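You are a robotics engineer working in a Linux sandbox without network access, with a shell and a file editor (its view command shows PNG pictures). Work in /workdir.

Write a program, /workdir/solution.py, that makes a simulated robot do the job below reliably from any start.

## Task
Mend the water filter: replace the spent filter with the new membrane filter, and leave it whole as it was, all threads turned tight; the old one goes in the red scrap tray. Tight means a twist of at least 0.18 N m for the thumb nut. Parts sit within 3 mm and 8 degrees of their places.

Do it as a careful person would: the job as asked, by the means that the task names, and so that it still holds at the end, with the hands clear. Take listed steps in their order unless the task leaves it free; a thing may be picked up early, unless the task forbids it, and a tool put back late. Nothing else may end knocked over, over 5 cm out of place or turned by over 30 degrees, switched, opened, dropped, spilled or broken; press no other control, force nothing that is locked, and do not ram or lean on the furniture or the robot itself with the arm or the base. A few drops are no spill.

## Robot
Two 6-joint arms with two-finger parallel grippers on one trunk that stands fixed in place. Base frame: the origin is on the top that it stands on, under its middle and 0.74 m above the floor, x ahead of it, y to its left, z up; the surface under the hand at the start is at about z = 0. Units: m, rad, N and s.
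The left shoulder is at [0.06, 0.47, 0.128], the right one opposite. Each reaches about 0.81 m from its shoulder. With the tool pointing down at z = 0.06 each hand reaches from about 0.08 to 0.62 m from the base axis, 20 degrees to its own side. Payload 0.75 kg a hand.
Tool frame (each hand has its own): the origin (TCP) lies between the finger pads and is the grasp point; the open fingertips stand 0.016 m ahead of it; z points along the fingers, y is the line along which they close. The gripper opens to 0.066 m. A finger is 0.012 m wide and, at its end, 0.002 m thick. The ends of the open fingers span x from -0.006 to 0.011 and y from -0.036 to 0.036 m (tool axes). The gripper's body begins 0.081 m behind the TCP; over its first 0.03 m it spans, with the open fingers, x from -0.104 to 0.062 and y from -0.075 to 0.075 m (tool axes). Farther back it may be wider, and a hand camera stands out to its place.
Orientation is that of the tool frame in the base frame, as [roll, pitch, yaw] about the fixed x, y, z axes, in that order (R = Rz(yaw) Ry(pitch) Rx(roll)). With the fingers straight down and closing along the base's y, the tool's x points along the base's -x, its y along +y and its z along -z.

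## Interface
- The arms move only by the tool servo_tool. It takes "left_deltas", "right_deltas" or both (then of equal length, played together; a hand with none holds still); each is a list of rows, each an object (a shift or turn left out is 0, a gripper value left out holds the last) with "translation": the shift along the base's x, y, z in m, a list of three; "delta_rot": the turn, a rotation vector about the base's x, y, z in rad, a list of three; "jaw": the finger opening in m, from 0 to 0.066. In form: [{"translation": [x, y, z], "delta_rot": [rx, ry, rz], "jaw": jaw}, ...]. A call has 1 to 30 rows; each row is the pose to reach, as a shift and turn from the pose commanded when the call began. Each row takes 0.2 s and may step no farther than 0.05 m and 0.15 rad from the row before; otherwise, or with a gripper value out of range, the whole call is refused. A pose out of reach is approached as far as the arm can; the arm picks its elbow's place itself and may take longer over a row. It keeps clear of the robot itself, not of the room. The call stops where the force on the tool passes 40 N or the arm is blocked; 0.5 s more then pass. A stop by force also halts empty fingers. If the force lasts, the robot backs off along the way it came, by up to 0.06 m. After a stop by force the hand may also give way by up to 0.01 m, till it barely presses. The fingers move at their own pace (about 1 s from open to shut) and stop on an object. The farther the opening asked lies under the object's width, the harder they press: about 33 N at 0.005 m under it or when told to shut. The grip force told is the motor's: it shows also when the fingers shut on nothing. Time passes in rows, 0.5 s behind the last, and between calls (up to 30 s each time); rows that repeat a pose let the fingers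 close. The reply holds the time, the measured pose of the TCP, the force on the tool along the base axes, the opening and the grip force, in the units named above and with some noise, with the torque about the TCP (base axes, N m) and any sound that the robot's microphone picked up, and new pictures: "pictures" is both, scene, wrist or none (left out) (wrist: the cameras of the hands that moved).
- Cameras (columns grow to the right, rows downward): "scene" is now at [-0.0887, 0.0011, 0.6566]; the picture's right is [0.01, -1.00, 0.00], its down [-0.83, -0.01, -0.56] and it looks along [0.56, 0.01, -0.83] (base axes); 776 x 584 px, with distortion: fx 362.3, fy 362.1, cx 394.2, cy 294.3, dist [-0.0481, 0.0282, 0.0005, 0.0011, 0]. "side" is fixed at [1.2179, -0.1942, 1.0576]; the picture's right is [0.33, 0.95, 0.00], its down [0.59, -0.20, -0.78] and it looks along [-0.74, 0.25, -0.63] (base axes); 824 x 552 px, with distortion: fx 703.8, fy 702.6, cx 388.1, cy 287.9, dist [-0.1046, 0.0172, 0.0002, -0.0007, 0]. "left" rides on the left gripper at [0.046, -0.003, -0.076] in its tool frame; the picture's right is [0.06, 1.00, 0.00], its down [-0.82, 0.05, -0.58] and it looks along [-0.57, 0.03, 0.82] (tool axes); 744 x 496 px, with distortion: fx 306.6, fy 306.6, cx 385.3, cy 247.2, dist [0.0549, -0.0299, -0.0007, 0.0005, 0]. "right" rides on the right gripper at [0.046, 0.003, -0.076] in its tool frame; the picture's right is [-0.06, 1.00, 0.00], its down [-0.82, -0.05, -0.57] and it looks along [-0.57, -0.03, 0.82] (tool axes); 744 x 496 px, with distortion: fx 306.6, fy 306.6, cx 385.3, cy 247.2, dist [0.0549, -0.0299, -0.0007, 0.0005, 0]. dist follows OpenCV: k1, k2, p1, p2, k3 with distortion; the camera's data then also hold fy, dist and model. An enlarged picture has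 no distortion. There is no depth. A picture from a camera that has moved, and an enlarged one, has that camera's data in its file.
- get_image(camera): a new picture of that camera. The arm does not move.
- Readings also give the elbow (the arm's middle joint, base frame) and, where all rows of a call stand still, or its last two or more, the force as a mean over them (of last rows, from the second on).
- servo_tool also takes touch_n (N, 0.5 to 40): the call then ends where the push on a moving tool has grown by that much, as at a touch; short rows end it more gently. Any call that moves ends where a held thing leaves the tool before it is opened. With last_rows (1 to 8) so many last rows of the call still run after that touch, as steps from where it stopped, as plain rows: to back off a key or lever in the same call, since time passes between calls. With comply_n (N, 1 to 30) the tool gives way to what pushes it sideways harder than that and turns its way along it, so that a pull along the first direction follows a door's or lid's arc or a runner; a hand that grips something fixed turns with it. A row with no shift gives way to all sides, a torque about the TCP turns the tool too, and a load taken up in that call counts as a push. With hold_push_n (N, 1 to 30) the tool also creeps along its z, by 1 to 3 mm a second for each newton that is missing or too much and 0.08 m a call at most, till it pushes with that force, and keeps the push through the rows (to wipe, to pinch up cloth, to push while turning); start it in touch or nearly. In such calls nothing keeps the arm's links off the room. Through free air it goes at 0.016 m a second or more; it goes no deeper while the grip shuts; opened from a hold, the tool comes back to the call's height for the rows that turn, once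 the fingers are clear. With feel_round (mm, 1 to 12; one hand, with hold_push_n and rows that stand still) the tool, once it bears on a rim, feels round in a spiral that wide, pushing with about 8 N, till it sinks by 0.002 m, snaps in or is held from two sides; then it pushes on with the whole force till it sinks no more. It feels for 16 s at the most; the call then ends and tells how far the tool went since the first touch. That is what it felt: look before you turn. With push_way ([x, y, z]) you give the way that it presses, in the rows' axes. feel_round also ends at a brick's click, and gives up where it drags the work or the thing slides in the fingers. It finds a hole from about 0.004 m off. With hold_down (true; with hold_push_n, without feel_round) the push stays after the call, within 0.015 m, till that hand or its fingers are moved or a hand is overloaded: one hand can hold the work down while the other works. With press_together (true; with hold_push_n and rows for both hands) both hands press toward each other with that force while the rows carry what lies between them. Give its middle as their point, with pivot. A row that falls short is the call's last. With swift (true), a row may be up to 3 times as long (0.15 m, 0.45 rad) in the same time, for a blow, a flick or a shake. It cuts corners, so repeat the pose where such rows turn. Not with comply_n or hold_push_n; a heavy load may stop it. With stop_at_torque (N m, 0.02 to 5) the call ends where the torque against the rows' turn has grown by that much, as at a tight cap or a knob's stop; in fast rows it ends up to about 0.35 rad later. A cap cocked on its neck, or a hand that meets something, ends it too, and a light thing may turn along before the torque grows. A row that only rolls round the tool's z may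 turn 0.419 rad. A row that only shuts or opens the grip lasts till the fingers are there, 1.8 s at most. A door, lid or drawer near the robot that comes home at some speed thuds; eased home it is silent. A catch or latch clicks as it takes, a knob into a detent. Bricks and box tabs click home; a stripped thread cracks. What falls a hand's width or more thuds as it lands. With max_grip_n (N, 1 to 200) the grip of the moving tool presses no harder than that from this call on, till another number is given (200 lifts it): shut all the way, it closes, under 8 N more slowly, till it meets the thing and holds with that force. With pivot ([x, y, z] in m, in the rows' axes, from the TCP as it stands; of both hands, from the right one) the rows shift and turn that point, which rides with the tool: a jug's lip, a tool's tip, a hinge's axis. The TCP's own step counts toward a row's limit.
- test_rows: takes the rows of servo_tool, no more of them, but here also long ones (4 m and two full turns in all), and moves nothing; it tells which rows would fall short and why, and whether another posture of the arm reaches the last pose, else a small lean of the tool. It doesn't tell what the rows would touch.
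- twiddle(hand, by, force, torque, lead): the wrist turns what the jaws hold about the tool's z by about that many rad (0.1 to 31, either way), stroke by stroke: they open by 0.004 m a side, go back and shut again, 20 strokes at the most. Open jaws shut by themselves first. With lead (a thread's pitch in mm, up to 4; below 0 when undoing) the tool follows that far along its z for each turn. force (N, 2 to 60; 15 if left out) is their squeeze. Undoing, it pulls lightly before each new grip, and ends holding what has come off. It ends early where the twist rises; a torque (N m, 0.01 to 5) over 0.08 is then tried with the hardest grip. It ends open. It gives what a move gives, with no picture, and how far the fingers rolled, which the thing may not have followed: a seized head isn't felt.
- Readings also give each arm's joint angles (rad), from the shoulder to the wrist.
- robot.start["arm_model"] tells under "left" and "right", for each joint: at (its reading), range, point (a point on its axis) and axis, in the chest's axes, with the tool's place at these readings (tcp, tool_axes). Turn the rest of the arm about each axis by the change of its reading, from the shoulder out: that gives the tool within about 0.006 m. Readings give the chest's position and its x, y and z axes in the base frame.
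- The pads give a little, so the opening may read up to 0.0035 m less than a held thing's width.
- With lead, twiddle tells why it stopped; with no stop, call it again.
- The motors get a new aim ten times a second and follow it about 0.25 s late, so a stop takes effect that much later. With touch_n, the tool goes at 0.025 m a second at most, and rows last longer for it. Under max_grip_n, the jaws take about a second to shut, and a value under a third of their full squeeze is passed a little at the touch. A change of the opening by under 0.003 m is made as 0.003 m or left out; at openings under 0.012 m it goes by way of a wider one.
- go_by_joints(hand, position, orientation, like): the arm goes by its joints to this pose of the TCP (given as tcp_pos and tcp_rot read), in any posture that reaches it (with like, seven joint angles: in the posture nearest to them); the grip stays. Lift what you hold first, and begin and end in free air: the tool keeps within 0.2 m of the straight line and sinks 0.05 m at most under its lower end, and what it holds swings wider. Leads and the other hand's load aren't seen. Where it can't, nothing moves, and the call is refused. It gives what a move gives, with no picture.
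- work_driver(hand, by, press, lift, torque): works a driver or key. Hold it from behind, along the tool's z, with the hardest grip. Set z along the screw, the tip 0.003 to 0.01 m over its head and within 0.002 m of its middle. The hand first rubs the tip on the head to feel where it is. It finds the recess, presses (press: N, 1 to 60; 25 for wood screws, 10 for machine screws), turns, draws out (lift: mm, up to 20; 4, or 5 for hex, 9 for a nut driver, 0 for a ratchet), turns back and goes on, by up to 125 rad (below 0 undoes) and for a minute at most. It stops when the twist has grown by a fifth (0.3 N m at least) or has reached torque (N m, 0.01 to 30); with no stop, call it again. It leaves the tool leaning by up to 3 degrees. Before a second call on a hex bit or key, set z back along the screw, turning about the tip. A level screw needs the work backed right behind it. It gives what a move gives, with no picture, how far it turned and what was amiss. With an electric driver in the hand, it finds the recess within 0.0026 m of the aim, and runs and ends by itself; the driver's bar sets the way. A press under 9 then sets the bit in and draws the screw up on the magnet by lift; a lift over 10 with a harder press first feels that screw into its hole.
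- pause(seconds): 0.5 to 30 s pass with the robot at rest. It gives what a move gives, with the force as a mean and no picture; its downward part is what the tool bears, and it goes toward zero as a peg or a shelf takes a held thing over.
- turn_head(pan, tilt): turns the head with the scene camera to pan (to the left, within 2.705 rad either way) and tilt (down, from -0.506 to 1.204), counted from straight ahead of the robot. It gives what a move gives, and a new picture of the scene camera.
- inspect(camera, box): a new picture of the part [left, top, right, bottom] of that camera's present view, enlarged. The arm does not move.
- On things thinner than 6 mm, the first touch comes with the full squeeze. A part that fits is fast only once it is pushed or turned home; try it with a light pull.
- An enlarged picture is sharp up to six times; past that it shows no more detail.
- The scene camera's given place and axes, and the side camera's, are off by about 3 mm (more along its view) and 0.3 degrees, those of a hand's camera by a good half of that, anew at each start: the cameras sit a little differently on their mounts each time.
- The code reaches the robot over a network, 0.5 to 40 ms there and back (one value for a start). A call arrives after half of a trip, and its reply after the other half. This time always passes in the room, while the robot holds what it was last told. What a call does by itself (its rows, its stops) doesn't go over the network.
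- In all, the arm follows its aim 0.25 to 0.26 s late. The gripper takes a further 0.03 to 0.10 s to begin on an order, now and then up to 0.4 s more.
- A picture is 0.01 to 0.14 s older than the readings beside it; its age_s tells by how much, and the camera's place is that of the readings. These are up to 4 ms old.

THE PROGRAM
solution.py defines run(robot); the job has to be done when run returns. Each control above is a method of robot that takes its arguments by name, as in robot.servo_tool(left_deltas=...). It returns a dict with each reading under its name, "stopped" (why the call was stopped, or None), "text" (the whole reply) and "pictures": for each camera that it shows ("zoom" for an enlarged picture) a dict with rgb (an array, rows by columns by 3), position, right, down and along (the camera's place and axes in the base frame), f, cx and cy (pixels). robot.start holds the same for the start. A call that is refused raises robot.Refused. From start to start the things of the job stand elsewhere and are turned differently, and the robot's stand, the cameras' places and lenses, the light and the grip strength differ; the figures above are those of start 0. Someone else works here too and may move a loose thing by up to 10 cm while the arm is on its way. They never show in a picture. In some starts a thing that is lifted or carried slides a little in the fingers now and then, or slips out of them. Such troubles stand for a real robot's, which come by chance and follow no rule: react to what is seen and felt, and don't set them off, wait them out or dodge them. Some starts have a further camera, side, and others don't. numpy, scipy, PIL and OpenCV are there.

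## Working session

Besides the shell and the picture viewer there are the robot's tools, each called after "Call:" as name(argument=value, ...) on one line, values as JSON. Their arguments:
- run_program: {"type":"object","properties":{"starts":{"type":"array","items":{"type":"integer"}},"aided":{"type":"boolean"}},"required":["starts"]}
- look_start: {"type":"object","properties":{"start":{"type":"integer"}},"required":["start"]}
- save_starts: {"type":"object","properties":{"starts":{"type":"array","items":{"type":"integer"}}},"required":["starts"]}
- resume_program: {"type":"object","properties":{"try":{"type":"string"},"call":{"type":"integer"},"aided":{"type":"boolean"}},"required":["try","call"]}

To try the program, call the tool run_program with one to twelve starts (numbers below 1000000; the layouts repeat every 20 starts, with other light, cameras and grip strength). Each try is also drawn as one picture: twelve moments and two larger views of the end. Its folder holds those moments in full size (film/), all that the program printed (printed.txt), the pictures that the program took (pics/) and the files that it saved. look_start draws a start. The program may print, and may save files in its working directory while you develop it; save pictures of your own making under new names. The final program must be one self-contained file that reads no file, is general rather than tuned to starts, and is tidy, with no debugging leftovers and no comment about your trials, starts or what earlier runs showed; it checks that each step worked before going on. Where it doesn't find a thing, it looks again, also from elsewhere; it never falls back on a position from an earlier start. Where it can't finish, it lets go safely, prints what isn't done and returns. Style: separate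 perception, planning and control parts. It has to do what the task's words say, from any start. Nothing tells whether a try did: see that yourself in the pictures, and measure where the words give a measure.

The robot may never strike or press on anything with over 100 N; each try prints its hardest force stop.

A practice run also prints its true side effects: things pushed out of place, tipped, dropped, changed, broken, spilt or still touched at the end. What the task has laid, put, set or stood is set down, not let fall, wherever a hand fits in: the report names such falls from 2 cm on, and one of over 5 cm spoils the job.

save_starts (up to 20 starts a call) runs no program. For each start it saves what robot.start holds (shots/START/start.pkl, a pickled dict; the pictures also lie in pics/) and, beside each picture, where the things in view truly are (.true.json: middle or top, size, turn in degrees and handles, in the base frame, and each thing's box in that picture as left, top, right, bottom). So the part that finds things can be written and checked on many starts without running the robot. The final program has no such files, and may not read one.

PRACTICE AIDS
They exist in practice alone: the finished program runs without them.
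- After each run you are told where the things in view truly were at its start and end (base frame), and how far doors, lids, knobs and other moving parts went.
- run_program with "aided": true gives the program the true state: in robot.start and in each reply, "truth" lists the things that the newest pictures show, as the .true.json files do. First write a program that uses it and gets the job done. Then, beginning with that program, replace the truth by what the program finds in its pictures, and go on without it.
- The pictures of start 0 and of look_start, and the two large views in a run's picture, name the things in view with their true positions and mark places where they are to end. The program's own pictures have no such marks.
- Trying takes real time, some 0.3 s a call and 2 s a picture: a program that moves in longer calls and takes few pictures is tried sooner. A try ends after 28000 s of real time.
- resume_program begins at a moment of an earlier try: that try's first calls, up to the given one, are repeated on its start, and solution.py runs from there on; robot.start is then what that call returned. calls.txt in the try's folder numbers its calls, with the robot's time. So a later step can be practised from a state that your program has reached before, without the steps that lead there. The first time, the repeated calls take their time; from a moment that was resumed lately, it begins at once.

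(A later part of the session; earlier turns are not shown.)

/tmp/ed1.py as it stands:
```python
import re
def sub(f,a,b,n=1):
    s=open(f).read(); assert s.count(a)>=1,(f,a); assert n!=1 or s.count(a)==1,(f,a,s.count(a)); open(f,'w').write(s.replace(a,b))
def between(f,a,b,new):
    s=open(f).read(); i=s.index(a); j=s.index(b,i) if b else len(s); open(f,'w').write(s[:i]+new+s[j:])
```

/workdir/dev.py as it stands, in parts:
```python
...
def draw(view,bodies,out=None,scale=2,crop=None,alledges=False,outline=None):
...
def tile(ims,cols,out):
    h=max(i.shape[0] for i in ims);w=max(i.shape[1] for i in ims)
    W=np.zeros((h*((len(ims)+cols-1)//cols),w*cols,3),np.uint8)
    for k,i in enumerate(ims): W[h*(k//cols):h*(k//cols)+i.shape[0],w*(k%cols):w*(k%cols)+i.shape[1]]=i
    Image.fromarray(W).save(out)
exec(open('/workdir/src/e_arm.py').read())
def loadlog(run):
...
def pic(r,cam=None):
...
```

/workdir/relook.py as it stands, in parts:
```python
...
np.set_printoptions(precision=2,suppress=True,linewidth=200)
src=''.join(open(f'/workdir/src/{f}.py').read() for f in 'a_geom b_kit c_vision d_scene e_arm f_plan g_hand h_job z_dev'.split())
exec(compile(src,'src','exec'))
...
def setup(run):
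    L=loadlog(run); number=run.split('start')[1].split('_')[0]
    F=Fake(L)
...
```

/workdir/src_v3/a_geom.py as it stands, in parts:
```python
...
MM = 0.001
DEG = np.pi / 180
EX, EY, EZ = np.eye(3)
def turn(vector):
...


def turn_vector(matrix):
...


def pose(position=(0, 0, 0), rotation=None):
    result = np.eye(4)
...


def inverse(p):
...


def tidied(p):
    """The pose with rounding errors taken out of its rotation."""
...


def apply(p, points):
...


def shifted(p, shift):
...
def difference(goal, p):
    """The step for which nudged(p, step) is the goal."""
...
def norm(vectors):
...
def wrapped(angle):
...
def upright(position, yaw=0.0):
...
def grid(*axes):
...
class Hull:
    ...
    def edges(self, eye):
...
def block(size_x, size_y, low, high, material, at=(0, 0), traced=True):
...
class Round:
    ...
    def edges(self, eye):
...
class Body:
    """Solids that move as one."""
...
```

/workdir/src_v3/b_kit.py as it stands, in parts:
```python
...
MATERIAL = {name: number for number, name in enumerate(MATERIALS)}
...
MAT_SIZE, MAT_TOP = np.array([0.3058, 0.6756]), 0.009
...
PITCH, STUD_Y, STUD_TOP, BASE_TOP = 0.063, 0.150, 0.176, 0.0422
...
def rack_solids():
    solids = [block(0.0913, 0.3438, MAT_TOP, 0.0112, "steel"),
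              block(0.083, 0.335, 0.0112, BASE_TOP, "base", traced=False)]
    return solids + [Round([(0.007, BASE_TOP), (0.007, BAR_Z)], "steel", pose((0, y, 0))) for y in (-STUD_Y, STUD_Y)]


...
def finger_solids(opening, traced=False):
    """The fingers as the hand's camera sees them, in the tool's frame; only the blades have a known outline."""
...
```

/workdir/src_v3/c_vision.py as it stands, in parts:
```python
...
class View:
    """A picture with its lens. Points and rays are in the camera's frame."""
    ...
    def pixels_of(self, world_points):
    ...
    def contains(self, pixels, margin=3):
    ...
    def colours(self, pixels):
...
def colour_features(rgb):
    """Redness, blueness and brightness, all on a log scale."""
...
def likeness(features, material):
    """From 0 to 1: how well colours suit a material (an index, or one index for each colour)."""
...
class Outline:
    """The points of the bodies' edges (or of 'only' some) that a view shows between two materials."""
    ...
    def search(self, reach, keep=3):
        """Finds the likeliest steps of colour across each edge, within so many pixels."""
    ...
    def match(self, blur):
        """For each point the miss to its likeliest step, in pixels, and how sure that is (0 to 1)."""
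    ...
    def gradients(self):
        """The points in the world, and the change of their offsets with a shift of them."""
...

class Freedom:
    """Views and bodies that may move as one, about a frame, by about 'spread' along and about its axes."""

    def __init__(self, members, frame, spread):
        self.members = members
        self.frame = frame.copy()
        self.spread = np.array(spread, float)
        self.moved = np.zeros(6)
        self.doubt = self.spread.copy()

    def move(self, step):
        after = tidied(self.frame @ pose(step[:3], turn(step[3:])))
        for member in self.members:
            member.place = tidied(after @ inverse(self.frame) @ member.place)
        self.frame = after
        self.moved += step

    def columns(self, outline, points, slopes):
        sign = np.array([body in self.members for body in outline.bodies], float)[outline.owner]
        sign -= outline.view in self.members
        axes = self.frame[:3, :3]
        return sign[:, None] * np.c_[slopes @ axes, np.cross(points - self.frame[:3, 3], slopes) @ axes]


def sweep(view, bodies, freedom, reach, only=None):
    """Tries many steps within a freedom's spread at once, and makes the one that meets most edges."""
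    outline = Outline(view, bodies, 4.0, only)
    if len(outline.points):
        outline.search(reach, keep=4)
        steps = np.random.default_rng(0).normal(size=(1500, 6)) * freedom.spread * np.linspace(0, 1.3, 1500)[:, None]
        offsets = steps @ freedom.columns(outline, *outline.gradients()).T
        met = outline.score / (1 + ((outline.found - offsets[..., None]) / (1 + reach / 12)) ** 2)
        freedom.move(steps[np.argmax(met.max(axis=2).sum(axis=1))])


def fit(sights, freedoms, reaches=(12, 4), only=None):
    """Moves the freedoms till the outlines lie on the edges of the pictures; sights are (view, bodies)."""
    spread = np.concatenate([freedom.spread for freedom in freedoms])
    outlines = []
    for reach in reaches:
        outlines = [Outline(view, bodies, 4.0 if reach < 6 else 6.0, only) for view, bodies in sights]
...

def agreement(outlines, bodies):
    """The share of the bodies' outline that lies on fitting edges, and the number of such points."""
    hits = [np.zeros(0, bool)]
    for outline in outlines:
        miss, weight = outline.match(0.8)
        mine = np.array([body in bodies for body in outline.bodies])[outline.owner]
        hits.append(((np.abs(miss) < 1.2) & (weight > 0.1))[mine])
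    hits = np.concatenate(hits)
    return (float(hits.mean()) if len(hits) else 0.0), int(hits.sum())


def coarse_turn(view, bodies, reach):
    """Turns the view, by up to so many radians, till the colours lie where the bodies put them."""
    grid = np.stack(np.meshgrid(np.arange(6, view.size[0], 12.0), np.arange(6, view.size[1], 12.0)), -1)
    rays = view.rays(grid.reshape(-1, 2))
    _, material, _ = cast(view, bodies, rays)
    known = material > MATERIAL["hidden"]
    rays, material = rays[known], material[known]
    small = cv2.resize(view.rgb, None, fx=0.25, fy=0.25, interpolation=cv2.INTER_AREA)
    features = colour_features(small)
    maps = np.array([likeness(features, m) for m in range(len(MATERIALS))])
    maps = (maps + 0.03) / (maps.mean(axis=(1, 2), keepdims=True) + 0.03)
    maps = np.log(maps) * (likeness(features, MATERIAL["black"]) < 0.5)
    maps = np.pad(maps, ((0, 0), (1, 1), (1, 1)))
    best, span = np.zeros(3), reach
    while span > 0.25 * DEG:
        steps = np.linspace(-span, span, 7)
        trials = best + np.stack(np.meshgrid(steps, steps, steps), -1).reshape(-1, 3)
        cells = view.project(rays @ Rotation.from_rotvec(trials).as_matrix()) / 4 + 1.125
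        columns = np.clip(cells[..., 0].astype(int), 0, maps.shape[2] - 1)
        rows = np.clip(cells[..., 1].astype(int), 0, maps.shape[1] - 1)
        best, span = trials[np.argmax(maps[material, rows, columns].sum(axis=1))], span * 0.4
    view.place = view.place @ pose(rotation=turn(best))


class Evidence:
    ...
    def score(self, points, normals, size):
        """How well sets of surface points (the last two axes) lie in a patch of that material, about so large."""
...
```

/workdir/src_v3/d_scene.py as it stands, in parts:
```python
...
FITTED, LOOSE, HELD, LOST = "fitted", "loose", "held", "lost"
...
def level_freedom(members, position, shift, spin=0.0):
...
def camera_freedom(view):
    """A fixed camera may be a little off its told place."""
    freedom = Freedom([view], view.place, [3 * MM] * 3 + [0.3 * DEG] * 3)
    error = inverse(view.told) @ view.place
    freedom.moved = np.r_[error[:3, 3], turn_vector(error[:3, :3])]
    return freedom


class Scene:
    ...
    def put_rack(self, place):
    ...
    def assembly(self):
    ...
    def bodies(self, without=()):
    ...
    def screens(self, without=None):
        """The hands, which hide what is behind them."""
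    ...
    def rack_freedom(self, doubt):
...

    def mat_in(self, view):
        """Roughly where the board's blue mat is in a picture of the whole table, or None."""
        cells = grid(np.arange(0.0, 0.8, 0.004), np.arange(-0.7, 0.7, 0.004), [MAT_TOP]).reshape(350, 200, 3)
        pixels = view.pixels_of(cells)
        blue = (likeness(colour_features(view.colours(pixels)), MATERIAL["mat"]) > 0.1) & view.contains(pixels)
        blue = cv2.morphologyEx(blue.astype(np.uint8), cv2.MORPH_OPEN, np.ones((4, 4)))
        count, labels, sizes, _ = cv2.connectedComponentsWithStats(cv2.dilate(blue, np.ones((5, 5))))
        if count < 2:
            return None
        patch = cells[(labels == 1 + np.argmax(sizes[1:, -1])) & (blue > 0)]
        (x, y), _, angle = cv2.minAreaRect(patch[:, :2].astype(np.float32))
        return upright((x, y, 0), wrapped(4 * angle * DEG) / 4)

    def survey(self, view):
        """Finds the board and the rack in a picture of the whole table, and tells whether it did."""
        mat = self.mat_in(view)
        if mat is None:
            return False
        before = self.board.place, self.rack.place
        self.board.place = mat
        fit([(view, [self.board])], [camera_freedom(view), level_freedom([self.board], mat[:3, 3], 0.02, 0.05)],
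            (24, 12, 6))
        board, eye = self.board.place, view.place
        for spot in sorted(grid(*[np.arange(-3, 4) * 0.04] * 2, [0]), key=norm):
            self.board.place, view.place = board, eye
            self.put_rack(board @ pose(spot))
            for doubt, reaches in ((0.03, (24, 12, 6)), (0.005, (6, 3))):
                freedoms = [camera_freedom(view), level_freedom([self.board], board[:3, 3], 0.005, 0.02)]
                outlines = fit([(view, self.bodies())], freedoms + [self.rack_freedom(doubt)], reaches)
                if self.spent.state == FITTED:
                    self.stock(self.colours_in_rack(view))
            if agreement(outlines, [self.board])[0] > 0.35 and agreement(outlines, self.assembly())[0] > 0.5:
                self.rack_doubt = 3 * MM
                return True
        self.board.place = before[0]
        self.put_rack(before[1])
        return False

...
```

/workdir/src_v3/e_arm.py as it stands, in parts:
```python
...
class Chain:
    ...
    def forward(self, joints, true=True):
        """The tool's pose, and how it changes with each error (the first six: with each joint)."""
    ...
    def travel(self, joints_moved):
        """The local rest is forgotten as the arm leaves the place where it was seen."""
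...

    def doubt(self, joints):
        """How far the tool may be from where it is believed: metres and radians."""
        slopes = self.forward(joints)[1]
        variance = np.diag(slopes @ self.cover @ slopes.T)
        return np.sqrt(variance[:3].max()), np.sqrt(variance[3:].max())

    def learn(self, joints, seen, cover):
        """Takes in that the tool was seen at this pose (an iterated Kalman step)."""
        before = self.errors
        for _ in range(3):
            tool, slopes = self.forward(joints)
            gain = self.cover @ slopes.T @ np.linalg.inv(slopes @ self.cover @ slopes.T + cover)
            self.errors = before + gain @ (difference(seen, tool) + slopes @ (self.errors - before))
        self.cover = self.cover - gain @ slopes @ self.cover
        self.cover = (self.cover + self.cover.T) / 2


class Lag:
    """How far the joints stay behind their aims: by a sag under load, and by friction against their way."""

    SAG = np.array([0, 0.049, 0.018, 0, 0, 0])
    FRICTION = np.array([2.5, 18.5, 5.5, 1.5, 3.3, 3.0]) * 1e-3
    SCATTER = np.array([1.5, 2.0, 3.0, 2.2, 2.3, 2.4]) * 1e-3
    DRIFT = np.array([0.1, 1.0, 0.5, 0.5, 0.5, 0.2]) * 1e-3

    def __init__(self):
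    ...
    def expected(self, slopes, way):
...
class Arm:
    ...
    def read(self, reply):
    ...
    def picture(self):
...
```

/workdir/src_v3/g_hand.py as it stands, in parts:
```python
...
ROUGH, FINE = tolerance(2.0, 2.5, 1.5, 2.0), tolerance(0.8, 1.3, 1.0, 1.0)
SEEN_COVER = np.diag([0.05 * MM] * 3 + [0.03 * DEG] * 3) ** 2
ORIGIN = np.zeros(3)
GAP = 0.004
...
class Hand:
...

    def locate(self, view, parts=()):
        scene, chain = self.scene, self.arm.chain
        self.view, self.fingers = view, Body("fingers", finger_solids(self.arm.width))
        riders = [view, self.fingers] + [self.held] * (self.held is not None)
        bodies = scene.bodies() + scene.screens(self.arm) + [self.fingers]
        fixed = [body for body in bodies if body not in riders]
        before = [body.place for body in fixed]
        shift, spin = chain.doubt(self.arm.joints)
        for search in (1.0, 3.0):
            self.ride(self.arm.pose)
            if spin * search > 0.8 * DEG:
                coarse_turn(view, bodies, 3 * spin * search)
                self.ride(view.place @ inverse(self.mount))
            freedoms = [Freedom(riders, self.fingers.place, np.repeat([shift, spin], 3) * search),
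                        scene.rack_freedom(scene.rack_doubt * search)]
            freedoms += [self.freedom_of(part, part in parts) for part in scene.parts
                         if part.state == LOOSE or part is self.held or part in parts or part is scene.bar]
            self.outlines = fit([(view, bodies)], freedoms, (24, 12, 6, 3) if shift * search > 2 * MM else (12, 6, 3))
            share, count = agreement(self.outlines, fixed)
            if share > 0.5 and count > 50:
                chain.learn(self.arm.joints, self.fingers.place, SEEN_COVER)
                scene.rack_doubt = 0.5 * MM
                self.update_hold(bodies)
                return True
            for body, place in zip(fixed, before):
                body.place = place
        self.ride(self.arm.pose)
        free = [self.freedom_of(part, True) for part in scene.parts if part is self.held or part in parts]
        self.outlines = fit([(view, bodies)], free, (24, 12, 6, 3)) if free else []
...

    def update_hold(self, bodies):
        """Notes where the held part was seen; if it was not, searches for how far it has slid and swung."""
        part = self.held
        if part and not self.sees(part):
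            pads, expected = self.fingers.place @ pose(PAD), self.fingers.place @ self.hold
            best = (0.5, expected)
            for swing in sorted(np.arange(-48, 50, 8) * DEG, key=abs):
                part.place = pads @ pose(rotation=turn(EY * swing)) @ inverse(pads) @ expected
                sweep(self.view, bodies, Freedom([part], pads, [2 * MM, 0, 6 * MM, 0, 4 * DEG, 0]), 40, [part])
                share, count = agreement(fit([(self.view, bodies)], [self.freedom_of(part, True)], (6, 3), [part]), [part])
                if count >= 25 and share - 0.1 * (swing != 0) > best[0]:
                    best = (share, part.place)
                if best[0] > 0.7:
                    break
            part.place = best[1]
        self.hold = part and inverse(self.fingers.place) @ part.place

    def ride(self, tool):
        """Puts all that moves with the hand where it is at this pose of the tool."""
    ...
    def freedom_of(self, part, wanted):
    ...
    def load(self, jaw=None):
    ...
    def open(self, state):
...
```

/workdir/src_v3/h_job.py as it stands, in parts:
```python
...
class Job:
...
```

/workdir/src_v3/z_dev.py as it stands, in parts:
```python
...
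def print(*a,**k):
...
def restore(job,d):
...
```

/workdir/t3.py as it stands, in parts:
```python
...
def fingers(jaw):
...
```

```bash
cd /workdir && export OMP_NUM_THREADS=1; cat > H.py <<'EOF'
import sys,time,re
exec(open('/workdir/relook.py').read().split("if __name__")[0])
class F0:
    Refused=Exception
    def __init__(s,start): s.start=start
def runs(sel=None):
    for f in sorted(glob.glob('/workdir/v/looks_*.pk')):
        name=f.split('looks_')[1][:-3]
        if sel and not any(name.endswith(str(s)) for s in sel): continue
        start,items=pickle.load(open(f,'rb')); job=Job(F0(start))
        yield name,job,items
def prep(job,it,after=False):
    _,side,names,st=it['K']; restore(job,it['after'] if after else st); h=job.hands[side]
    return h,View(pic(it['rep'])),[p for p in job.scene.parts if p.name in names]
def rack_err(job,it):
    tr=it['truth']
    if 'filter rack' not in tr or 'blue kit board' not in tr: return np.full(2,np.nan)
    return (job.scene.rack.place[:2,3]-job.scene.board.place[:2,3]+tr['blue kit board']['centre'][:2]-tr['filter rack']['centre'][:2])*1e3
EOF
cat > t51.py <<'EOF'
exec(open('H.py').read())
R=[]
for name,job,items in runs([41,43,45,46,49,57]):
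    S=job.scene
    for it in items[4::2]:
        if it['step'] in (8,5): continue
        h,view,parts=prep(job,it)
        if not h.locate(view,parts): continue
        old=S.rack.solids
        S.rack.solids=[block(0.0913, 0.3438, 0.0110, 0.0112, "steel"),block(0.083,0.335,0.0112,BASE_TOP,"base")]+old[2:]
        o=Outline(view,S.bodies()+S.screens(h.arm)+[h.fingers],4.0,[S.rack]); S.rack.solids=old
        if not len(o.points): continue
        o.search(6,keep=1); P,G=o.gradients()
        eye=apply(inverse(S.rack.place),view.place[:3,3])
        for p,g,f,sc,so,sd in zip(o.points,G,o.found[:,0],o.score[:,0],o.solid,o.sides):
            if so>1 or sc<0.05: continue
            g=g@S.rack.place[:3,:3]
            half=np.array([(0.0913,0.3438),(0.083,0.335)][so])/2
            ax=0 if abs(abs(p[0])-half[0])<1e-5 else 1
            if abs(abs(p[1-ax])-half[1-ax])<0.008: continue
            out=np.sign(p[ax]); ray=p-eye
            th=np.degrees(np.arctan2(ray[ax]*out,-ray[2]))
            R.append((so,ax,p[2],th,f/(g[ax]*out)*1e3,sc,MATERIAL['mat'] in sd))
R=np.array(R,float); np.save('v/R.npy',R)
for so in (0,1):
  for ax in (0,1):
    for z in np.unique(R[R[:,0]==so,2].round(3)):
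      for lo in range(-60,60,10):
        m=(R[:,0]==so)&(R[:,1]==ax)&(R[:,2].round(3)==z)&(R[:,3]>lo)&(R[:,3]<=lo+10)&(R[:,6]>0)
        if m.sum()>40: print(['plate','base'][so],'xy'[ax],'z',z,'angle',lo,m.sum(),np.percentile(R[m,4],[10,25,50,75,90]).round(1),'score',np.median(R[m,5]).round(2))
EOF
python3 t51.py
```

```text
plate x z 0.011 angle -40 388 [-1.1  0.1  1.2  1.5  1.8] score 0.44
plate x z 0.011 angle -20 133 [-0.   0.   0.1  0.1  0.2] score 0.63
plate x z 0.011 angle -10 6029 [-0.2 -0.1 -0.   0.1  0.2] score 0.67
plate x z 0.011 angle 0 12353 [-0.3 -0.2 -0.   0.1  0.2] score 0.7
plate y z 0.011 angle -40 155 [-2.1 -1.7 -1.4 -0.7  1.1] score 0.45
plate y z 0.011 angle -30 344 [-0.6 -0.5 -0.3  0.8  1. ] score 0.41
plate y z 0.011 angle -20 407 [0.4 0.5 0.6 0.7 0.7] score 0.61
plate y z 0.011 angle -10 51 [-0.1 -0.   0.   0.1  0.2] score 0.38
plate y z 0.011 angle 0 768 [-0.1 -0.1  0.   0.2  0.3] score 0.76
base x z 0.042 angle -10 69 [-1.3 -1.2 -1.  -0.1  0.6] score 0.28
base x z 0.042 angle 0 3107 [-1.9 -1.1 -0.6 -0.3 -0. ] score 0.49
base x z 0.042 angle 10 1092 [-1.6 -1.2 -0.7 -0.4 -0. ] score 0.47
base x z 0.042 angle 20 245 [-3.  -1.5 -1.1 -0.8 -0.5] score 0.39
base y z 0.042 angle 0 107 [-0.5 -0.3 -0.2 -0.1  0.2] score 0.83
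base y z 0.042 angle 10 1074 [-0.9 -0.6 -0.4 -0.3 -0.2] score 0.67
base y z 0.042 angle 20 103 [-0.8 -0.7 -0.6 -0.5 -0.4] score 0.75
base y z 0.042 angle 30 255 [-1.5 -1.3 -0.8 -0.6 -0.4] score 0.63
base y z 0.042 angle 40 115 [-1.5 -1.4 -1.3 -0.8 -0.7] score 0.65
```

```bash
cd /workdir && grep -n "\.doubt\|\.spread\|\.moved\|SEEN_COVER\|rack_doubt" src/*.py | grep -v z_dev; cat > /tmp/e1.py <<'EOF'
exec(open('/tmp/ed1.py').read())
f='src/b_kit.py'
sub(f,'''    solids = [block(0.0913, 0.3438, MAT_TOP, 0.0112, "steel"),
''','''    solids = [block(0.0913, 0.3438, MAT_TOP, 0.0110, "hidden", traced=False),
              block(0.0913, 0.3438, 0.0110, 0.0112, "steel"),
''')
f='src/c_vision.py'
between(f,'class Freedom:','def agreement','''class Freedom:
    """Views and bodies that may move as one, about a frame. 'spread' is how far, along and about its axes:
    six deviations, or the root of their covariance. Steps are counted in spreads."""

    def __init__(self, members, frame, spread):
        self.members = members
        self.frame = frame.copy()
        self.spread = np.diag(spread) if np.ndim(spread) == 1 else spread
        self.moved = np.zeros(6)
        self.cover = self.spread @ self.spread.T

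    def move(self, step):
        shift, spin = np.split(self.spread @ step, 2)
        after = tidied(self.frame @ pose(shift, turn(spin)))
        for member in self.members:
            member.place = tidied(after @ inverse(self.frame) @ member.place)
        self.frame = after
        self.moved += step

    def columns(self, outline, points, slopes):
        sign = np.array([body in self.members for body in outline.bodies], float)[outline.owner]
        sign -= outline.view in self.members
        axes = self.frame[:3, :3]
        return sign[:, None] * np.c_[slopes @ axes, np.cross(points - self.frame[:3, 3], slopes) @ axes] @ self.spread


class Layout:
    """Where some views and bodies are, so that they can be put back there."""

    def __init__(self, things):
        self.places = [(thing, thing.place) for thing in things]

    def restore(self):
        for thing, place in self.places:
            thing.place = place


def sweep(view, bodies, freedom, reach, only=None):
    """Tries many steps within a freedom's spread at once, and makes the one that meets most edges."""
    outline = Outline(view, bodies, 4.0, only)
    if len(outline.points):
        outline.search(reach, keep=4)
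        steps = np.random.default_rng(0).normal(size=(1500, 6)) * np.linspace(0, 1.3, 1500)[:, None]
        offsets = steps @ freedom.columns(outline, *outline.gradients()).T
        met = outline.score / (1 + ((outline.found - offsets[..., None]) / (1 + reach / 12)) ** 2)
        freedom.move(steps[np.argmax(met.max(axis=2).sum(axis=1))])


def fit(sights, freedoms, reaches=(12, 4), only=None):
    """Moves the freedoms till the outlines lie on the edges of the pictures; sights are (view, bodies)."""
    outlines = []
    for reach in reaches:
        outlines = [Outline(view, bodies, 4.0 if reach < 6 else 6.0, only) for view, bodies in sights]
        outlines = [outline for outline in outlines if len(outline.points)]
        for outline in outlines:
            outline.search(reach)
        for blur in np.geomspace(reach / 2, max(reach / 10, 0.4), 6):
            matrix, pull = np.eye(6 * len(freedoms)), -np.concatenate([freedom.moved for freedom in freedoms])
            for outline in outlines:
                miss, weight = outline.match(blur)
                points, slopes = outline.gradients()
                rows = np.hstack([freedom.columns(outline, points, slopes) for freedom in freedoms])
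                weighted = rows.T * weight / (3 * blur) ** 2
                matrix += weighted @ rows
                pull += weighted @ miss
            cover = np.linalg.inv(matrix)
            for number, freedom in enumerate(freedoms):
                own = slice(6 * number, 6 * number + 6)
                freedom.move(cover[own] @ pull)
                freedom.cover = freedom.spread @ cover[own, own] @ freedom.spread.T
    return outlines


''')
f='src/d_scene.py'
sub(f,'''    freedom = Freedom([view], view.place, [3 * MM] * 3 + [0.3 * DEG] * 3)
    error = inverse(view.told) @ view.place
    freedom.moved = np.r_[error[:3, 3], turn_vector(error[:3, :3])]
''','''    spread, error = np.repeat([3 * MM, 0.3 * DEG], 3), inverse(view.told) @ view.place
    freedom = Freedom([view], view.place, spread)
    freedom.moved = np.r_[error[:3, 3], turn_vector(error[:3, :3])] / spread
''')
f='src/e_arm.py'
between(f,'    def doubt(self, joints):','class Lag:','''    def doubt(self, joints):
        """How far the tool may be from where it is believed, as a covariance."""
        slopes = self.forward(joints)[1]
        return slopes @ self.cover @ slopes.T

    def distrust(self):
        """What has been learnt may be wrong."""
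        self.cover = self.cover + np.diag((0.25 * self.SPREAD) ** 2)

    def learn(self, joints, seen, cover):
        """Takes in that, all told, the tool is at this pose, with this covariance."""
        before, doubt = self.errors, self.doubt(joints) + np.eye(6) * 1e-12
        gain = self.cover @ self.forward(joints)[1].T @ np.linalg.inv(doubt)
        for _ in range(4):
            self.errors = self.errors + gain @ difference(seen, self.forward(joints)[0])
        self.cover = self.cover + gain @ (cover - doubt) @ gain.T
        self.cover = (self.cover + self.cover.T) / 2


''')
sub(f,'before, doubt = self.errors, self.doubt(joints) + np.eye(6) * 1e-12','doubt = self.doubt(joints)')
f='src/g_hand.py'
sub(f,'SEEN_COVER = np.diag([0.05 * MM] * 3 + [0.03 * DEG] * 3) ** 2\n','')
between(f,'    def locate(self, view','    def update_hold','''    def locate(self, view, parts=()):
        scene, chain = self.scene, self.arm.chain
        self.view, self.fingers = view, Body("fingers", finger_solids(self.arm.width))
        self.ride(self.arm.pose)
        bodies = scene.bodies() + scene.screens(self.arm) + [self.fingers]
        free = lambda: [self.freedom_of(part, part in parts) for part in scene.parts
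                        if part.state == LOOSE or part is self.held or part in parts or part is scene.bar]
        sighting = Sighting(scene, view, bodies, [self.fingers, self.held], free)
        found = sighting.search(chain.doubt(self.arm.joints))
        if found:
            if found.surprising:
                chain.distrust()
            chain.learn(self.arm.joints, self.fingers.place, found.cover)
            self.outlines, scene.rack_doubt = found.outlines, 0.5 * MM
        else:
            wanted = [self.freedom_of(part, True) for part in scene.parts if part is self.held or part in parts]
            self.outlines = fit([(view, bodies)], wanted, (24, 12, 6, 3)) if wanted else []
        self.update_hold(bodies)
        return found is not None

''')
open('src/d_scene.py','a').write('''Fit = collections.namedtuple("Fit", "count share rack_share outlines layout cover surprising")


class Sighting:
    """The search for where a hand was when it took a picture. 'riders' move with it, the fingers first;
    free() gives the freedoms of the parts that may be a little off their places."""

    ASTRAY = np.repeat([4 * MM, 1 * DEG], 3)

    def __init__(self, scene, view, bodies, riders, free):
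        self.scene, self.view, self.bodies, self.free = scene, view, bodies, free
        self.fingers, self.riders = riders[0], [view] + [rider for rider in riders if rider]
        self.fixed = [body for body in bodies if body not in riders]
        self.expected = Layout([view] + bodies)

    def put_hand(self, tool):
        step = tool @ inverse(self.fingers.place)
        for rider in self.riders:
            rider.place = tidied(step @ rider.place)

    def refine(self, spread, rack_doubt, surprising=False):
        hand = Freedom(self.riders, pose(self.fingers.place[:3, 3]), spread)
        reaches = (24, 12, 6, 3) if norm(hand.spread[:3]).max() > 2 * MM else (12, 6, 3)
        outlines = fit([(self.view, self.bodies)], [hand, self.scene.rack_freedom(rack_doubt)] + self.free(), reaches)
        share, count = agreement(outlines, self.fixed)
        rack_share, rack_count = agreement(outlines, self.scene.assembly())
        points = sum(np.isin(outline.owner, [self.bodies.index(body) for body in self.scene.assembly()]).sum()
                     for outline in outlines)
        return Fit(count, share, rack_share if points > 40 else 1.0, outlines,
                   Layout([self.view] + self.bodies), hand.cover, surprising)

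    def around_expected(self, doubt, search):
        self.expected.restore()
        spread = np.linalg.cholesky(doubt) * search
        spin = norm(spread[3:]).max()
        if spin > 0.8 * DEG:
            camera = self.view.place
            turned = coarse_turn(self.view, self.bodies, 3 * spin)
            self.put_hand(turned @ inverse(camera) @ self.fingers.place)
        return self.refine(spread, self.scene.rack_doubt * search, search > 2)

    def with_rack_shifted(self, best, doubt):
        best.layout.restore()
        sweep(self.view, self.bodies, self.scene.rack_freedom(2.5 * MM), 20, self.scene.assembly())
        return self.refine(np.linalg.cholesky(doubt) * TRUST, 0.5 * MM)

    def slid_along_rack(self, best, distance):
        best.layout.restore()
        tool = shifted(self.fingers.place, self.scene.rack.place[:3, 1] * distance)
        self.expected.restore()
        self.put_hand(tool)
        return self.refine(self.ASTRAY, self.scene.rack_doubt, True)

    def search(self, doubt):
        """Puts all things where the picture shows them and gives that fit; None if it is not as expected.
        Where the rack fits badly, other guesses are tried: its long edges tell little about a shift along it."""
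        best = self.around_expected(doubt, TRUST)
        others = [lambda: self.with_rack_shifted(best, doubt), lambda: self.around_expected(doubt, 3 * TRUST)]
        others += [lambda step=step: self.slid_along_rack(start, step * 6 * MM) for step in (1, -1, 2, -2, 3, -3)]
        for number, guess in enumerate(others):
            if best.share > 0.5 and best.rack_share > 0.7:
                break
            start = best if number <= 2 else start
            other = guess()
            if other.count > 1.05 * best.count + 10:
                best = other
        believed = best.share > 0.5 and best.count > 50
        (best.layout if believed else self.expected).restore()
        return best if believed else None


TRUST = 1.5
''')
f='src/c_vision.py'
sub(f,'''    """Turns the view, by up to so many radians, till the colours lie where the bodies put them."""''','''    """The view's place, turned by up to so many radians till the colours lie where the bodies put them."""''')
sub(f,'    view.place = view.place @ pose(rotation=turn(best))','    return view.place @ pose(rotation=turn(best))')
EOF
python3 /tmp/e1.py; grep -n "^def norm" -A3 src/a_geom.py; grep -n "rack.solids\|rack_solids" src/*.py
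```

```text
src/c_vision.py:172:        self.spread = np.array(spread, float)
src/c_vision.py:173:        self.moved = np.zeros(6)
src/c_vision.py:174:        self.doubt = self.spread.copy()
src/c_vision.py:181:        self.moved += step
src/c_vision.py:195:        steps = np.random.default_rng(0).normal(size=(1500, 6)) * freedom.spread * np.linspace(0, 1.3, 1500)[:, None]
src/c_vision.py:203:    spread = np.concatenate([freedom.spread for freedom in freedoms])
src/c_vision.py:211:            moved = np.concatenate([freedom.moved for freedom in freedoms])
src/c_vision.py:224:                freedom.doubt = doubt[6 * number:6 * number + 6]
src/d_scene.py:80:    freedom.moved = np.r_[error[:3, 3], turn_vector(error[:3, :3])]
src/d_scene.py:112:        self.rack_doubt = 3 * MM
src/d_scene.py:206:                self.rack_doubt = 3 * MM
src/g_hand.py:11:SEEN_COVER = np.diag([0.05 * MM] * 3 + [0.03 * DEG] * 3) ** 2
src/g_hand.py:51:        shift, spin = chain.doubt(self.arm.joints)
src/g_hand.py:58:                        scene.rack_freedom(scene.rack_doubt * search)]
src/g_hand.py:64:                chain.learn(self.arm.joints, self.fingers.place, SEEN_COVER)
src/g_hand.py:65:                scene.rack_doubt = 0.5 * MM
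src/g_hand.py:253:        self.scene.rack_doubt = 2 * MM
src/g_hand.py:298:            self.scene.rack_doubt = 1 * MM
64:def norm(vectors):
65-    return np.sqrt(np.sum(np.square(vectors), axis=-1))
66-
67-
src/b_kit.py:50:def rack_solids():
src/d_scene.py:87:        self.rack = Body("rack", rack_solids())
```

```bash
cd /workdir && export OMP_NUM_THREADS=1; sed -i "s#open(f'/workdir/src/{f}.py')#open(f'/workdir/{os.environ.get(\"SRC\",\"src\")}/{f}.py')#" relook.py; cat > t52.py <<'EOF'
"""sequential replay of the logged looks: t52.py tag starts..."""
exec(open('H.py').read())
rows=[]
for name,job,items in runs(sys.argv[2:]):
    S=job.scene; mine={}; rack=None; prev=None
    for it in items:
        h,view,parts=prep(job,it); c=h.arm.chain
        if h.side in mine:
            c.errors,c.cover,q,n=mine[h.side]
            c.travel(h.arm.joints-q)
            for _ in range(min(it['n']-n-1,6)): c.travel(np.zeros(6)+0.01)
        if rack is not None and norm(difference(prev['after']['rack'],S.rack.place))<1e-9: S.put_rack(rack)
        pre=h.arm.pose; t=time.time()
        ok=h.locate(view,parts); t=time.time()-t
        mine[h.side]=(c.errors,c.cover,h.arm.joints,it['n']); rack=S.rack.place; prev=it
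        d=difference(h.arm.pose,pre)
        rows.append((int(name[-2:]),it['n'],it['step'],h.side=='left',ok,*agreement(h.outlines,[b for b in S.bodies() if b is not h.held]),*agreement(h.outlines,S.assembly()),*rack_err(job,it),norm(d[:3])*1e3,norm(d[3:])/DEG,t,min([agreement(h.outlines,[p])[0] for p in parts]+[9])))
np.save(f'v/replay_{sys.argv[1]}.npy',np.array(rows,float))
EOF
cat > t53.py <<'EOF'
import numpy as np,sys
np.set_printoptions(precision=2,suppress=True,linewidth=200)
for tag in sys.argv[1:]:
    R=np.load(f'v/replay_{tag}.npy'); print(tag,len(R),'fails',int((R[:,4]==0).sum()),'time',R[:,13].mean().round(2),'part unseen',int((R[:,14]<0.35).sum()))
    for s in np.unique(R[:,2]):
        m=R[R[:,2]==s]; ok=m[m[:,4]>0]
        print('  step %2d n %3d fail %2d share %s asm %s rackx %+.1f sd %.1f racky %+.1f sd %.1f corr %s t %.2f'%(s,len(m),len(m)-len(ok),np.percentile(ok[:,5],[5,50]),np.percentile(ok[ok[:,8]>20,7],[5,50]),np.nanmean(m[:,9]),np.nanstd(m[:,9]),np.nanmean(m[:,10]),np.nanstd(m[:,10]),np.percentile(ok[:,11],[50,95]),m[:,13].mean()))
EOF
(SRC=src_v3 python3 t52.py old 40 41 42 44 47 48 &  python3 t52.py new 40 41 42 44 47 48; wait); python3 t53.py old new
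```

```text
old 801 fails 39 time 0.13 part unseen 26
  step  0 n  25 fail  2 share [0.71 0.83] asm [0.67 0.83] rackx +0.4 sd 0.3 racky -0.1 sd 0.6 corr [4.47 9.14] t 0.19
  step  1 n  36 fail  0 share [0.79 0.96] asm [0.87 0.95] rackx +0.2 sd 0.3 racky +0.6 sd 0.4 corr [0.4 2.1] t 0.13
  step  2 n  46 fail  0 share [0.67 0.88] asm [0.6  0.84] rackx -0.4 sd 0.7 racky -1.2 sd 2.7 corr [0.43 4.4 ] t 0.13
  step  3 n  78 fail 16 share [0.72 0.85] asm [0.67 0.75] rackx +0.2 sd 0.9 racky -0.3 sd 1.4 corr [0.39 2.33] t 0.15
  step  4 n  80 fail  4 share [0.72 0.88] asm [0.69 0.82] rackx +0.2 sd 0.5 racky -0.0 sd 0.4 corr [0.28 1.13] t 0.12
  step  5 n  36 fail  0 share [0.74 0.9 ] asm [0.54 0.86] rackx +0.7 sd 0.7 racky +0.3 sd 0.3 corr [0.52 1.41] t 0.12
  step  6 n  51 fail  0 share [0.72 0.87] asm [0.3  0.84] rackx +0.3 sd 0.4 racky +0.3 sd 0.4 corr [0.4  1.25] t 0.12
  step  7 n  48 fail  0 share [0.75 0.85] asm [0.69 0.78] rackx +0.0 sd 0.3 racky +0.9 sd 0.3 corr [0.3  0.82] t 0.12
  step  8 n  89 fail  0 share [0.8  0.91] asm [0.37 0.69] rackx +1.4 sd 0.8 racky +0.6 sd 0.6 corr [0.31 1.21] t 0.13
  step  9 n  43 fail  3 share [0.65 0.82] asm [0.61 0.76] rackx +0.1 sd 0.4 racky -0.2 sd 0.4 corr [0.3  0.77] t 0.11
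  step 10 n  55 fail  0 share [0.75 0.82] asm [0.6  0.73] rackx +0.4 sd 0.5 racky -0.3 sd 0.3 corr [0.3  0.51] t 0.12
  step 11 n  42 fail 14 share [0.7  0.78] asm [0.72 0.81] rackx +0.2 sd 0.6 racky +6.9 sd 17.9 corr [0.27 1.  ] t 0.17
  step 12 n  91 fail  0 share [0.75 0.85] asm [0.67 0.82] rackx +0.3 sd 0.3 racky +9.2 sd 20.3 corr [0.29 0.77] t 0.12
  step 13 n  46 fail  0 share [0.72 0.86] asm [0.68 0.85] rackx +0.3 sd 0.5 racky +8.8 sd 20.2 corr [0.28 1.22] t 0.12
  step 14 n  35 fail  0 share [0.83 0.94] asm [0.79 0.92] rackx -0.1 sd 0.3 racky +10.4 sd 21.3 corr [0.34 0.89] t 0.13
new 801 fails 41 time 0.29 part unseen 16
  step  0 n  25 fail  2 share [0.72 0.82] asm [0.65 0.81] rackx +0.4 sd 0.4 racky -0.0 sd 0.4 corr [4.73 9.35] t 0.45
  step  1 n  36 fail  0 share [0.92 0.97] asm [0.89 0.94] rackx +0.2 sd 0.2 racky +0.9 sd 0.3 corr [0.48 2.7 ] t 0.14
  step  2 n  46 fail  0 share [0.75 0.88] asm [0.8  0.83] rackx -0.0 sd 0.1 racky +0.3 sd 0.3 corr [0.6  3.28] t 0.15
  step  3 n  78 fail 16 share [0.76 0.85] asm [0.74 0.77] rackx +0.2 sd 0.4 racky +0.1 sd 0.4 corr [0.3  1.22] t 0.31
  step  4 n  80 fail  5 share [0.74 0.89] asm [0.73 0.83] rackx +0.0 sd 0.5 racky +0.0 sd 0.3 corr [0.35 1.17] t 0.20
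  step  5 n  36 fail  0 share [0.73 0.91] asm [0.36 0.88] rackx +0.1 sd 0.3 racky +0.4 sd 0.2 corr [0.6 1.3] t 0.50
  step  6 n  51 fail  0 share [0.83 0.89] asm [0.76 0.83] rackx +0.2 sd 0.4 racky +0.4 sd 0.5 corr [0.43 1.37] t 0.13
  step  7 n  48 fail  0 share [0.78 0.85] asm [0.67 0.8 ] rackx -0.0 sd 0.4 racky +0.8 sd 0.2 corr [0.41 0.92] t 0.29
  step  8 n  89 fail  0 share [0.8  0.92] asm [0.37 0.86] rackx +0.4 sd 0.6 racky +0.2 sd 0.5 corr [0.37 1.37] t 0.36
  step  9 n  43 fail  3 share [0.65 0.85] asm [0.67 0.81] rackx +0.0 sd 0.4 racky -0.4 sd 0.5 corr [0.38 1.32] t 0.28
  step 10 n  55 fail  0 share [0.76 0.84] asm [0.63 0.75] rackx +0.5 sd 0.5 racky -0.3 sd 0.4 corr [0.32 0.59] t 0.55
  step 11 n  42 fail 15 share [0.7 0.8] asm [0.74 0.82] rackx +0.1 sd 0.6 racky +7.0 sd 17.9 corr [0.39 1.33] t 0.45
  step 12 n  91 fail  0 share [0.75 0.86] asm [0.71 0.83] rackx +0.2 sd 0.4 racky +9.1 sd 20.2 corr [0.32 0.8 ] t 0.21
  step 13 n  46 fail  0 share [0.73 0.87] asm [0.69 0.85] rackx +0.3 sd 0.5 racky +8.9 sd 20.3 corr [0.3  1.11] t 0.24
  step 14 n  35 fail  0 share [0.82 0.95] asm [0.79 0.92] rackx +0.0 sd 0.3 racky +10.4 sd 21.4 corr [0.34 1.2 ] t 0.14
```

```bash
cd /workdir && export OMP_NUM_THREADS=1; cat > t54.py <<'EOF'
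exec(open('H.py').read())
for name,job,items in runs([48]):
    last=None
    for it in items:
        tr=it['truth']; st=it['after']
        s=(tr.get('filter rack',{}).get('centre'),tr.get('blue kit board',{}).get('centre'),tuple(st['board'][:2,3].round(3)))
        if it['step'] in (10,11) or (last and s[2]!=last[2]): print(it['n'],it['step'],s,st['rack'][:2,3].round(4))
        last=s
EOF
python3 t54.py; sed -n '/===== 11/,/===== 12/p' runs/011_start48/trace.txt | grep -v "settle\|push" | cut -c1-200 | head -20
```

```text
448 10 ([0.32, -0.004, 0.093], [0.31, -0.005, 0.012], (np.float64(0.315), np.float64(-0.005))) [ 0.32 -0.  ]
450 10 ([0.32, -0.004, 0.093], [0.31, -0.005, 0.012], (np.float64(0.315), np.float64(-0.005))) [ 0.32 -0.  ]
454 10 ([0.32, -0.004, 0.093], [0.31, -0.005, 0.012], (np.float64(0.315), np.float64(-0.005))) [ 0.32 -0.  ]
467 10 ([0.32, -0.004, 0.093], [0.31, -0.005, 0.012], (np.float64(0.315), np.float64(-0.005))) [ 0.32 -0.  ]
482 10 ([0.32, -0.004, 0.093], [0.31, -0.005, 0.012], (np.float64(0.315), np.float64(-0.005))) [ 0.32 -0.  ]
494 10 ([0.32, -0.004, 0.093], [0.31, -0.005, 0.012], (np.float64(0.315), np.float64(-0.005))) [ 0.32 -0.  ]
506 10 ([0.32, -0.004, 0.093], [0.31, -0.005, 0.012], (np.float64(0.315), np.float64(-0.005))) [ 0.32 -0.  ]
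517 10 ([0.32, -0.004, 0.093], [0.31, -0.005, 0.012], (np.float64(0.315), np.float64(-0.005))) [ 0.32 -0.  ]
529 10 ([0.32, -0.004, 0.093], [0.31, -0.005, 0.012], (np.float64(0.315), np.float64(-0.005))) [ 0.32 -0.  ]
539 10 ([0.32, -0.004, 0.093], [0.31, -0.005, 0.012], (np.float64(0.315), np.float64(-0.005))) [ 0.32 -0.  ]
555 10 ([0.321, -0.004, 0.093], [0.31, -0.005, 0.012], (np.float64(0.315), np.float64(-0.005))) [ 0.33 -0.  ]
560 11 ([0.321, -0.004, 0.093], [0.31, -0.005, 0.012], (np.float64(0.315), np.float64(-0.005))) [ 0.33 -0.  ]
561 11 ([0.321, -0.004, 0.093], [0.31, -0.005, 0.012], (np.float64(0.314), np.float64(-0.058))) [ 0.32 -0.  ]
568 11 (None, None, (np.float64(0.314), np.float64(-0.058))) [ 0.32 -0.  ]
570 11 (None, None, (np.float64(0.314), np.float64(-0.058))) [ 0.32 -0.  ]
575 11 (None, None, (np.float64(0.314), np.float64(-0.058))) [ 0.32 -0.  ]
577 11 ([0.321, -0.004, 0.093], [0.31, -0.005, 0.012], (np.float64(0.314), np.float64(-0.058))) [ 0.33 -0.  ]
579 11 ([0.321, -0.004, 0.093], [0.31, -0.005, 0.012], (np.float64(0.314), np.float64(-0.058))) [ 0.33 -0.  ]
583 11 ([0.321, -0.004, 0.093], [0.31, -0.005, 0.012], (np.float64(0.314), np.float64(-0.058))) [ 0.33 -0.  ]
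587 11 ([0.321, -0.004, 0.093], [0.31, -0.005, 0.012], (np.float64(0.314), np.float64(-0.058))) [ 0.33 -0.  ]
591 11 ([0.321, -0.004, 0.093], [0.31, -0.005, 0.012], (np.float64(0.314), np.float64(-0.058))) [ 0.33 -0.  ]
#556 t713 ===== 11 put the left thumb nut on
#558 t724 r go [-85.7 -368.5 297.2] miss [0.8 2.1 2.8][0.4 -0.2 0.5] q [ 0.54 -0.51  1.82 -0.04  1.8   0.58] lean 0
#559 t728 l go [30.9 410.2 65.8] miss [1.6 -1.0 -0.3][0.1 -0.0 0.2] q [ 0.21 -0.03  2.18  0.01  1.01  0.29] lean 0
#560 t728 l look False 0.00/0 corr [0.0 0.0 0.0][0.0 0.0 0.0] | left thumb nut err[30.3 -71.7 -0.5] z0.0 tilt 0.0/0 0.00/0;
#561 t728 l look False 0.00/0 corr [0.0 0.0 0.0][0.0 0.0 0.0] | left thumb nut err[30.2 -71.7 -0.5] z0.0 tilt 0.0/0 0.00/0;
#561 t728 PRINT While trying to put the left thumb nut on: the left thumb nut is not seen in its place.
#562 t730 l move [30.4 409.9 110.8] miss [0.4 0.4 -0.1][0.1 0.0 -0.1]
#563 t732 l go [-85.0 373.3 299.2] miss [0.0 0.3 0.8][0.1 0.1 -0.2] q [ 0.51 -0.48  1.79  0.01  1.85  0.54] lean 0
#566 t732    find True loose left thumb nut:-
#566 t732    recovered
#567 t737 l go [5.4 482.2 66.1] miss [-0.6 -0.2 -0.6][-0.0 0.0 -0.0] q [-0.04 -0.14  2.3   0.01  1.    0.01] lean 0
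#568 t737 l look True 0.78/54 corr [-0.0 0.7 -0.3][0.0 0.0 -0.0] | left thumb nut:- 0.86/54;
#569 t739 l move [5.2 481.9 37.0] miss [-0.4 -0.6 0.0][0.0 0.1 0.2]
#570 t739 l look True 0.83/70 corr [-0.0 -0.0 -0.1][-0.0 -0.0 0.0] | left thumb nut:- 0.83/70;
#571 t740 l move [5.2 481.1 20.2] miss [-0.4 0.2 0.3][0.0 0.0 0.2]
#573 t742 l grip (0,) moved [0.2 -0.7 0.3][-0.2 -0.0 -0.1] w 0.0282
#574 t744 l move [4.6 480.3 64.3] miss [0.8 0.2 1.1][-0.1 -0.0 0.0]
#575 t744 l look False 0.00/0 corr [0.0 0.0 0.0][0.0 0.0 0.0] | left thumb nut:- 0.82/60; hold [0.2 0.0 -0.6][-0.0 0.2 0.0]
#576 t750 l go [3.5 149.9 218.9] miss [0.7 0.1 2.0][-0.1 -0.1 0.3] q [0.88 0.2  1.34 0.01 1.61 0.91] lean 0
#577 t750 l look True 0.82/627 corr [-0.0 -0.1 0.4][-0.0 -0.0 -0.0] | left thumb nut err[-0.2 53.1 1.1] z199.6 tilt 0.2/0 0.84/59; hold [0.4 -0.0 -0.7][0.0 0.4 -0.0]
```

```bash
cd /workdir && export OMP_NUM_THREADS=1; cat > /tmp/e2.py <<'EOF'
exec(open('/tmp/ed1.py').read())
f='src/d_scene.py'
between(f,'    def mat_in(self, view):','        board, eye = self.board.place, view.place','''    def mat_in(self, view):
        """Rough places of the board's blue mat in a picture of the whole table; either end of it may be hidden."""
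        cells = grid(np.arange(0.0, 0.8, 0.004), np.arange(-0.7, 0.7, 0.004), [MAT_TOP]).reshape(350, 200, 3)
        pixels = view.pixels_of(cells)
        blue = (likeness(colour_features(view.colours(pixels)), MATERIAL["mat"]) > 0.1) & view.contains(pixels)
        blue = cv2.morphologyEx(blue.astype(np.uint8), cv2.MORPH_OPEN, np.ones((4, 4)))
        count, labels, sizes, _ = cv2.connectedComponentsWithStats(cv2.dilate(blue, np.ones((5, 5))))
        if count < 2:
            return []
        patch = cells[(labels == 1 + np.argmax(sizes[1:, -1])) & (blue > 0)]
        (x, y), sides, angle = cv2.minAreaRect(patch[:, :2].astype(np.float32))
        middle = upright((x, y, 0), wrapped(4 * angle * DEG) / 4)
        return [middle @ pose(EY * end * (MAT_SIZE[1] - max(sides)) / 2) for end in (0, 1, -1)]

    def find_board(self, view):
        """Puts the board where it fits a picture of the whole table best: near its last place, or on the blue."""
        trials = []
        for self.board.place in [self.board.place] + self.mat_in(view):
            view.place = view.told
            freedoms = [camera_freedom(view), level_freedom([self.board], self.board.place[:3, 3], 0.02, 0.05)]
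            count = agreement(fit([(view, [self.board])], freedoms, (24, 12, 6)), [self.board])[1]
            trials.append((count, Layout([view, self.board])))
        max(trials, key=lambda trial: trial[0])[1].restore()

    def survey(self, view):
        """Finds the board and the rack in a picture of the whole table, and tells whether it did."""
        before = Layout([self.board] + self.assembly())
        self.find_board(view)
''')
sub(f,'''        self.board.place = before[0]
        self.put_rack(before[1])
''','''        before.restore()
''')
EOF
python3 /tmp/e2.py; cat > t55.py <<'EOF'
exec(open('H.py').read())
# all scene pictures of run 011 + the 20 starts
ims=[]
for run in sorted(glob.glob('runs/011_*')):
    run=run[5:]; L,K,F=setup(run); out=[]
    for n,l in L.items():
        if 'scene' in l[4]['pictures'] and l[4].get('truth'):
            job=Job(F); ks=[k for k in K if k<n]
            tr={t['name']:t for t in l[4]['truth']}
            if ks: restore(job,K[max(ks)][3]); job.scene.board.place=np.eye(4)
            v=View(pic(l[4],'scene')); ok=job.scene.survey(v); S=job.scene
            if 'blue kit board' not in tr or 'filter rack' not in tr: continue
            e=(S.rack.place[:2,3]-S.board.place[:2,3]+tr['blue kit board']['centre'][:2]-tr['filter rack']['centre'][:2])*1e3
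            out.append((ok,np.abs(e).max()))
            if not ok or np.abs(e).max()>3: print(run,n,ok,e)
            if run.endswith('48') and n==564: ims.append(draw(v,S.bodies(),scale=1))
    print(run,len(out),np.round(np.max([o[1] for o in out]),1))
tile(ims,1,'v/relook.png')
EOF
python3 t55.py
```

```text
011_start40 14 0.7
011_start41 14 0.7
011_start42 270 False [313.81  -5.81]
011_start42 273 False [313.81  -5.81]
011_start42 275 False [313.81  -5.81]
011_start42 277 False [313.81  -5.81]
011_start42 279 False [313.81  -5.81]
011_start42 283 False [313.81  -5.81]
011_start42 14 313.8
011_start43 276 False [318.5   -4.03]
011_start43 280 False [318.5   -4.03]
011_start43 14 318.5
011_start44 301 False [312.4  -51.08]
011_start44 302 False [312.4  -51.08]
011_start44 304 False [312.4  -51.08]
011_start44 306 False [312.4  -51.08]
011_start44 308 False [312.4  -51.08]
011_start44 310 False [312.4  -51.08]
011_start44 312 False [312.4  -51.08]
011_start44 314 False [312.4  -51.08]
011_start44 33 312.4
011_start45 262 False [314.68  -6.68]
011_start45 263 False [314.68  -6.68]
011_start45 265 False [314.68  -6.68]
011_start45 267 False [314.68  -6.68]
011_start45 269 False [314.68  -6.68]
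011_start45 273 False [314.68  -6.68]
011_start45 275 False [314.68  -6.68]
011_start45 15 314.7
011_start46 264 False [306.74  -9.8 ]
011_start46 268 False [306.74  -9.8 ]
011_start46 14 306.7
011_start47 260 False [313.39  -6.15]
011_start47 262 False [313.39  -6.15]
011_start47 270 False [313.39  -6.15]
011_start47 14 313.4
011_start48 70 False [314.46  -4.59]
011_start48 264 False [315.11  -4.29]
011_start48 265 False [315.11  -4.29]
011_start48 267 False [315.11  -4.29]
011_start48 269 False [315.11  -4.29]
011_start48 271 False [315.11  -4.29]
011_start48 273 False [315.11  -4.29]
011_start48 275 False [315.11  -4.29]
011_start48 277 False [315.11  -4.29]
011_start48 15 315.1
011_start49 14 0.5
011_start50 14 0.7
011_start57 14 1.1Traceback (most recent call last):
  File "/workdir/t55.py", line 18, in <module>
    tile(ims,1,'v/relook.png')
    ~~~~^^^^^^^^^^^^^^^^^^^^^^
  File "<string>", line 46, in tile
ValueError: max() iterable argument is empty
```

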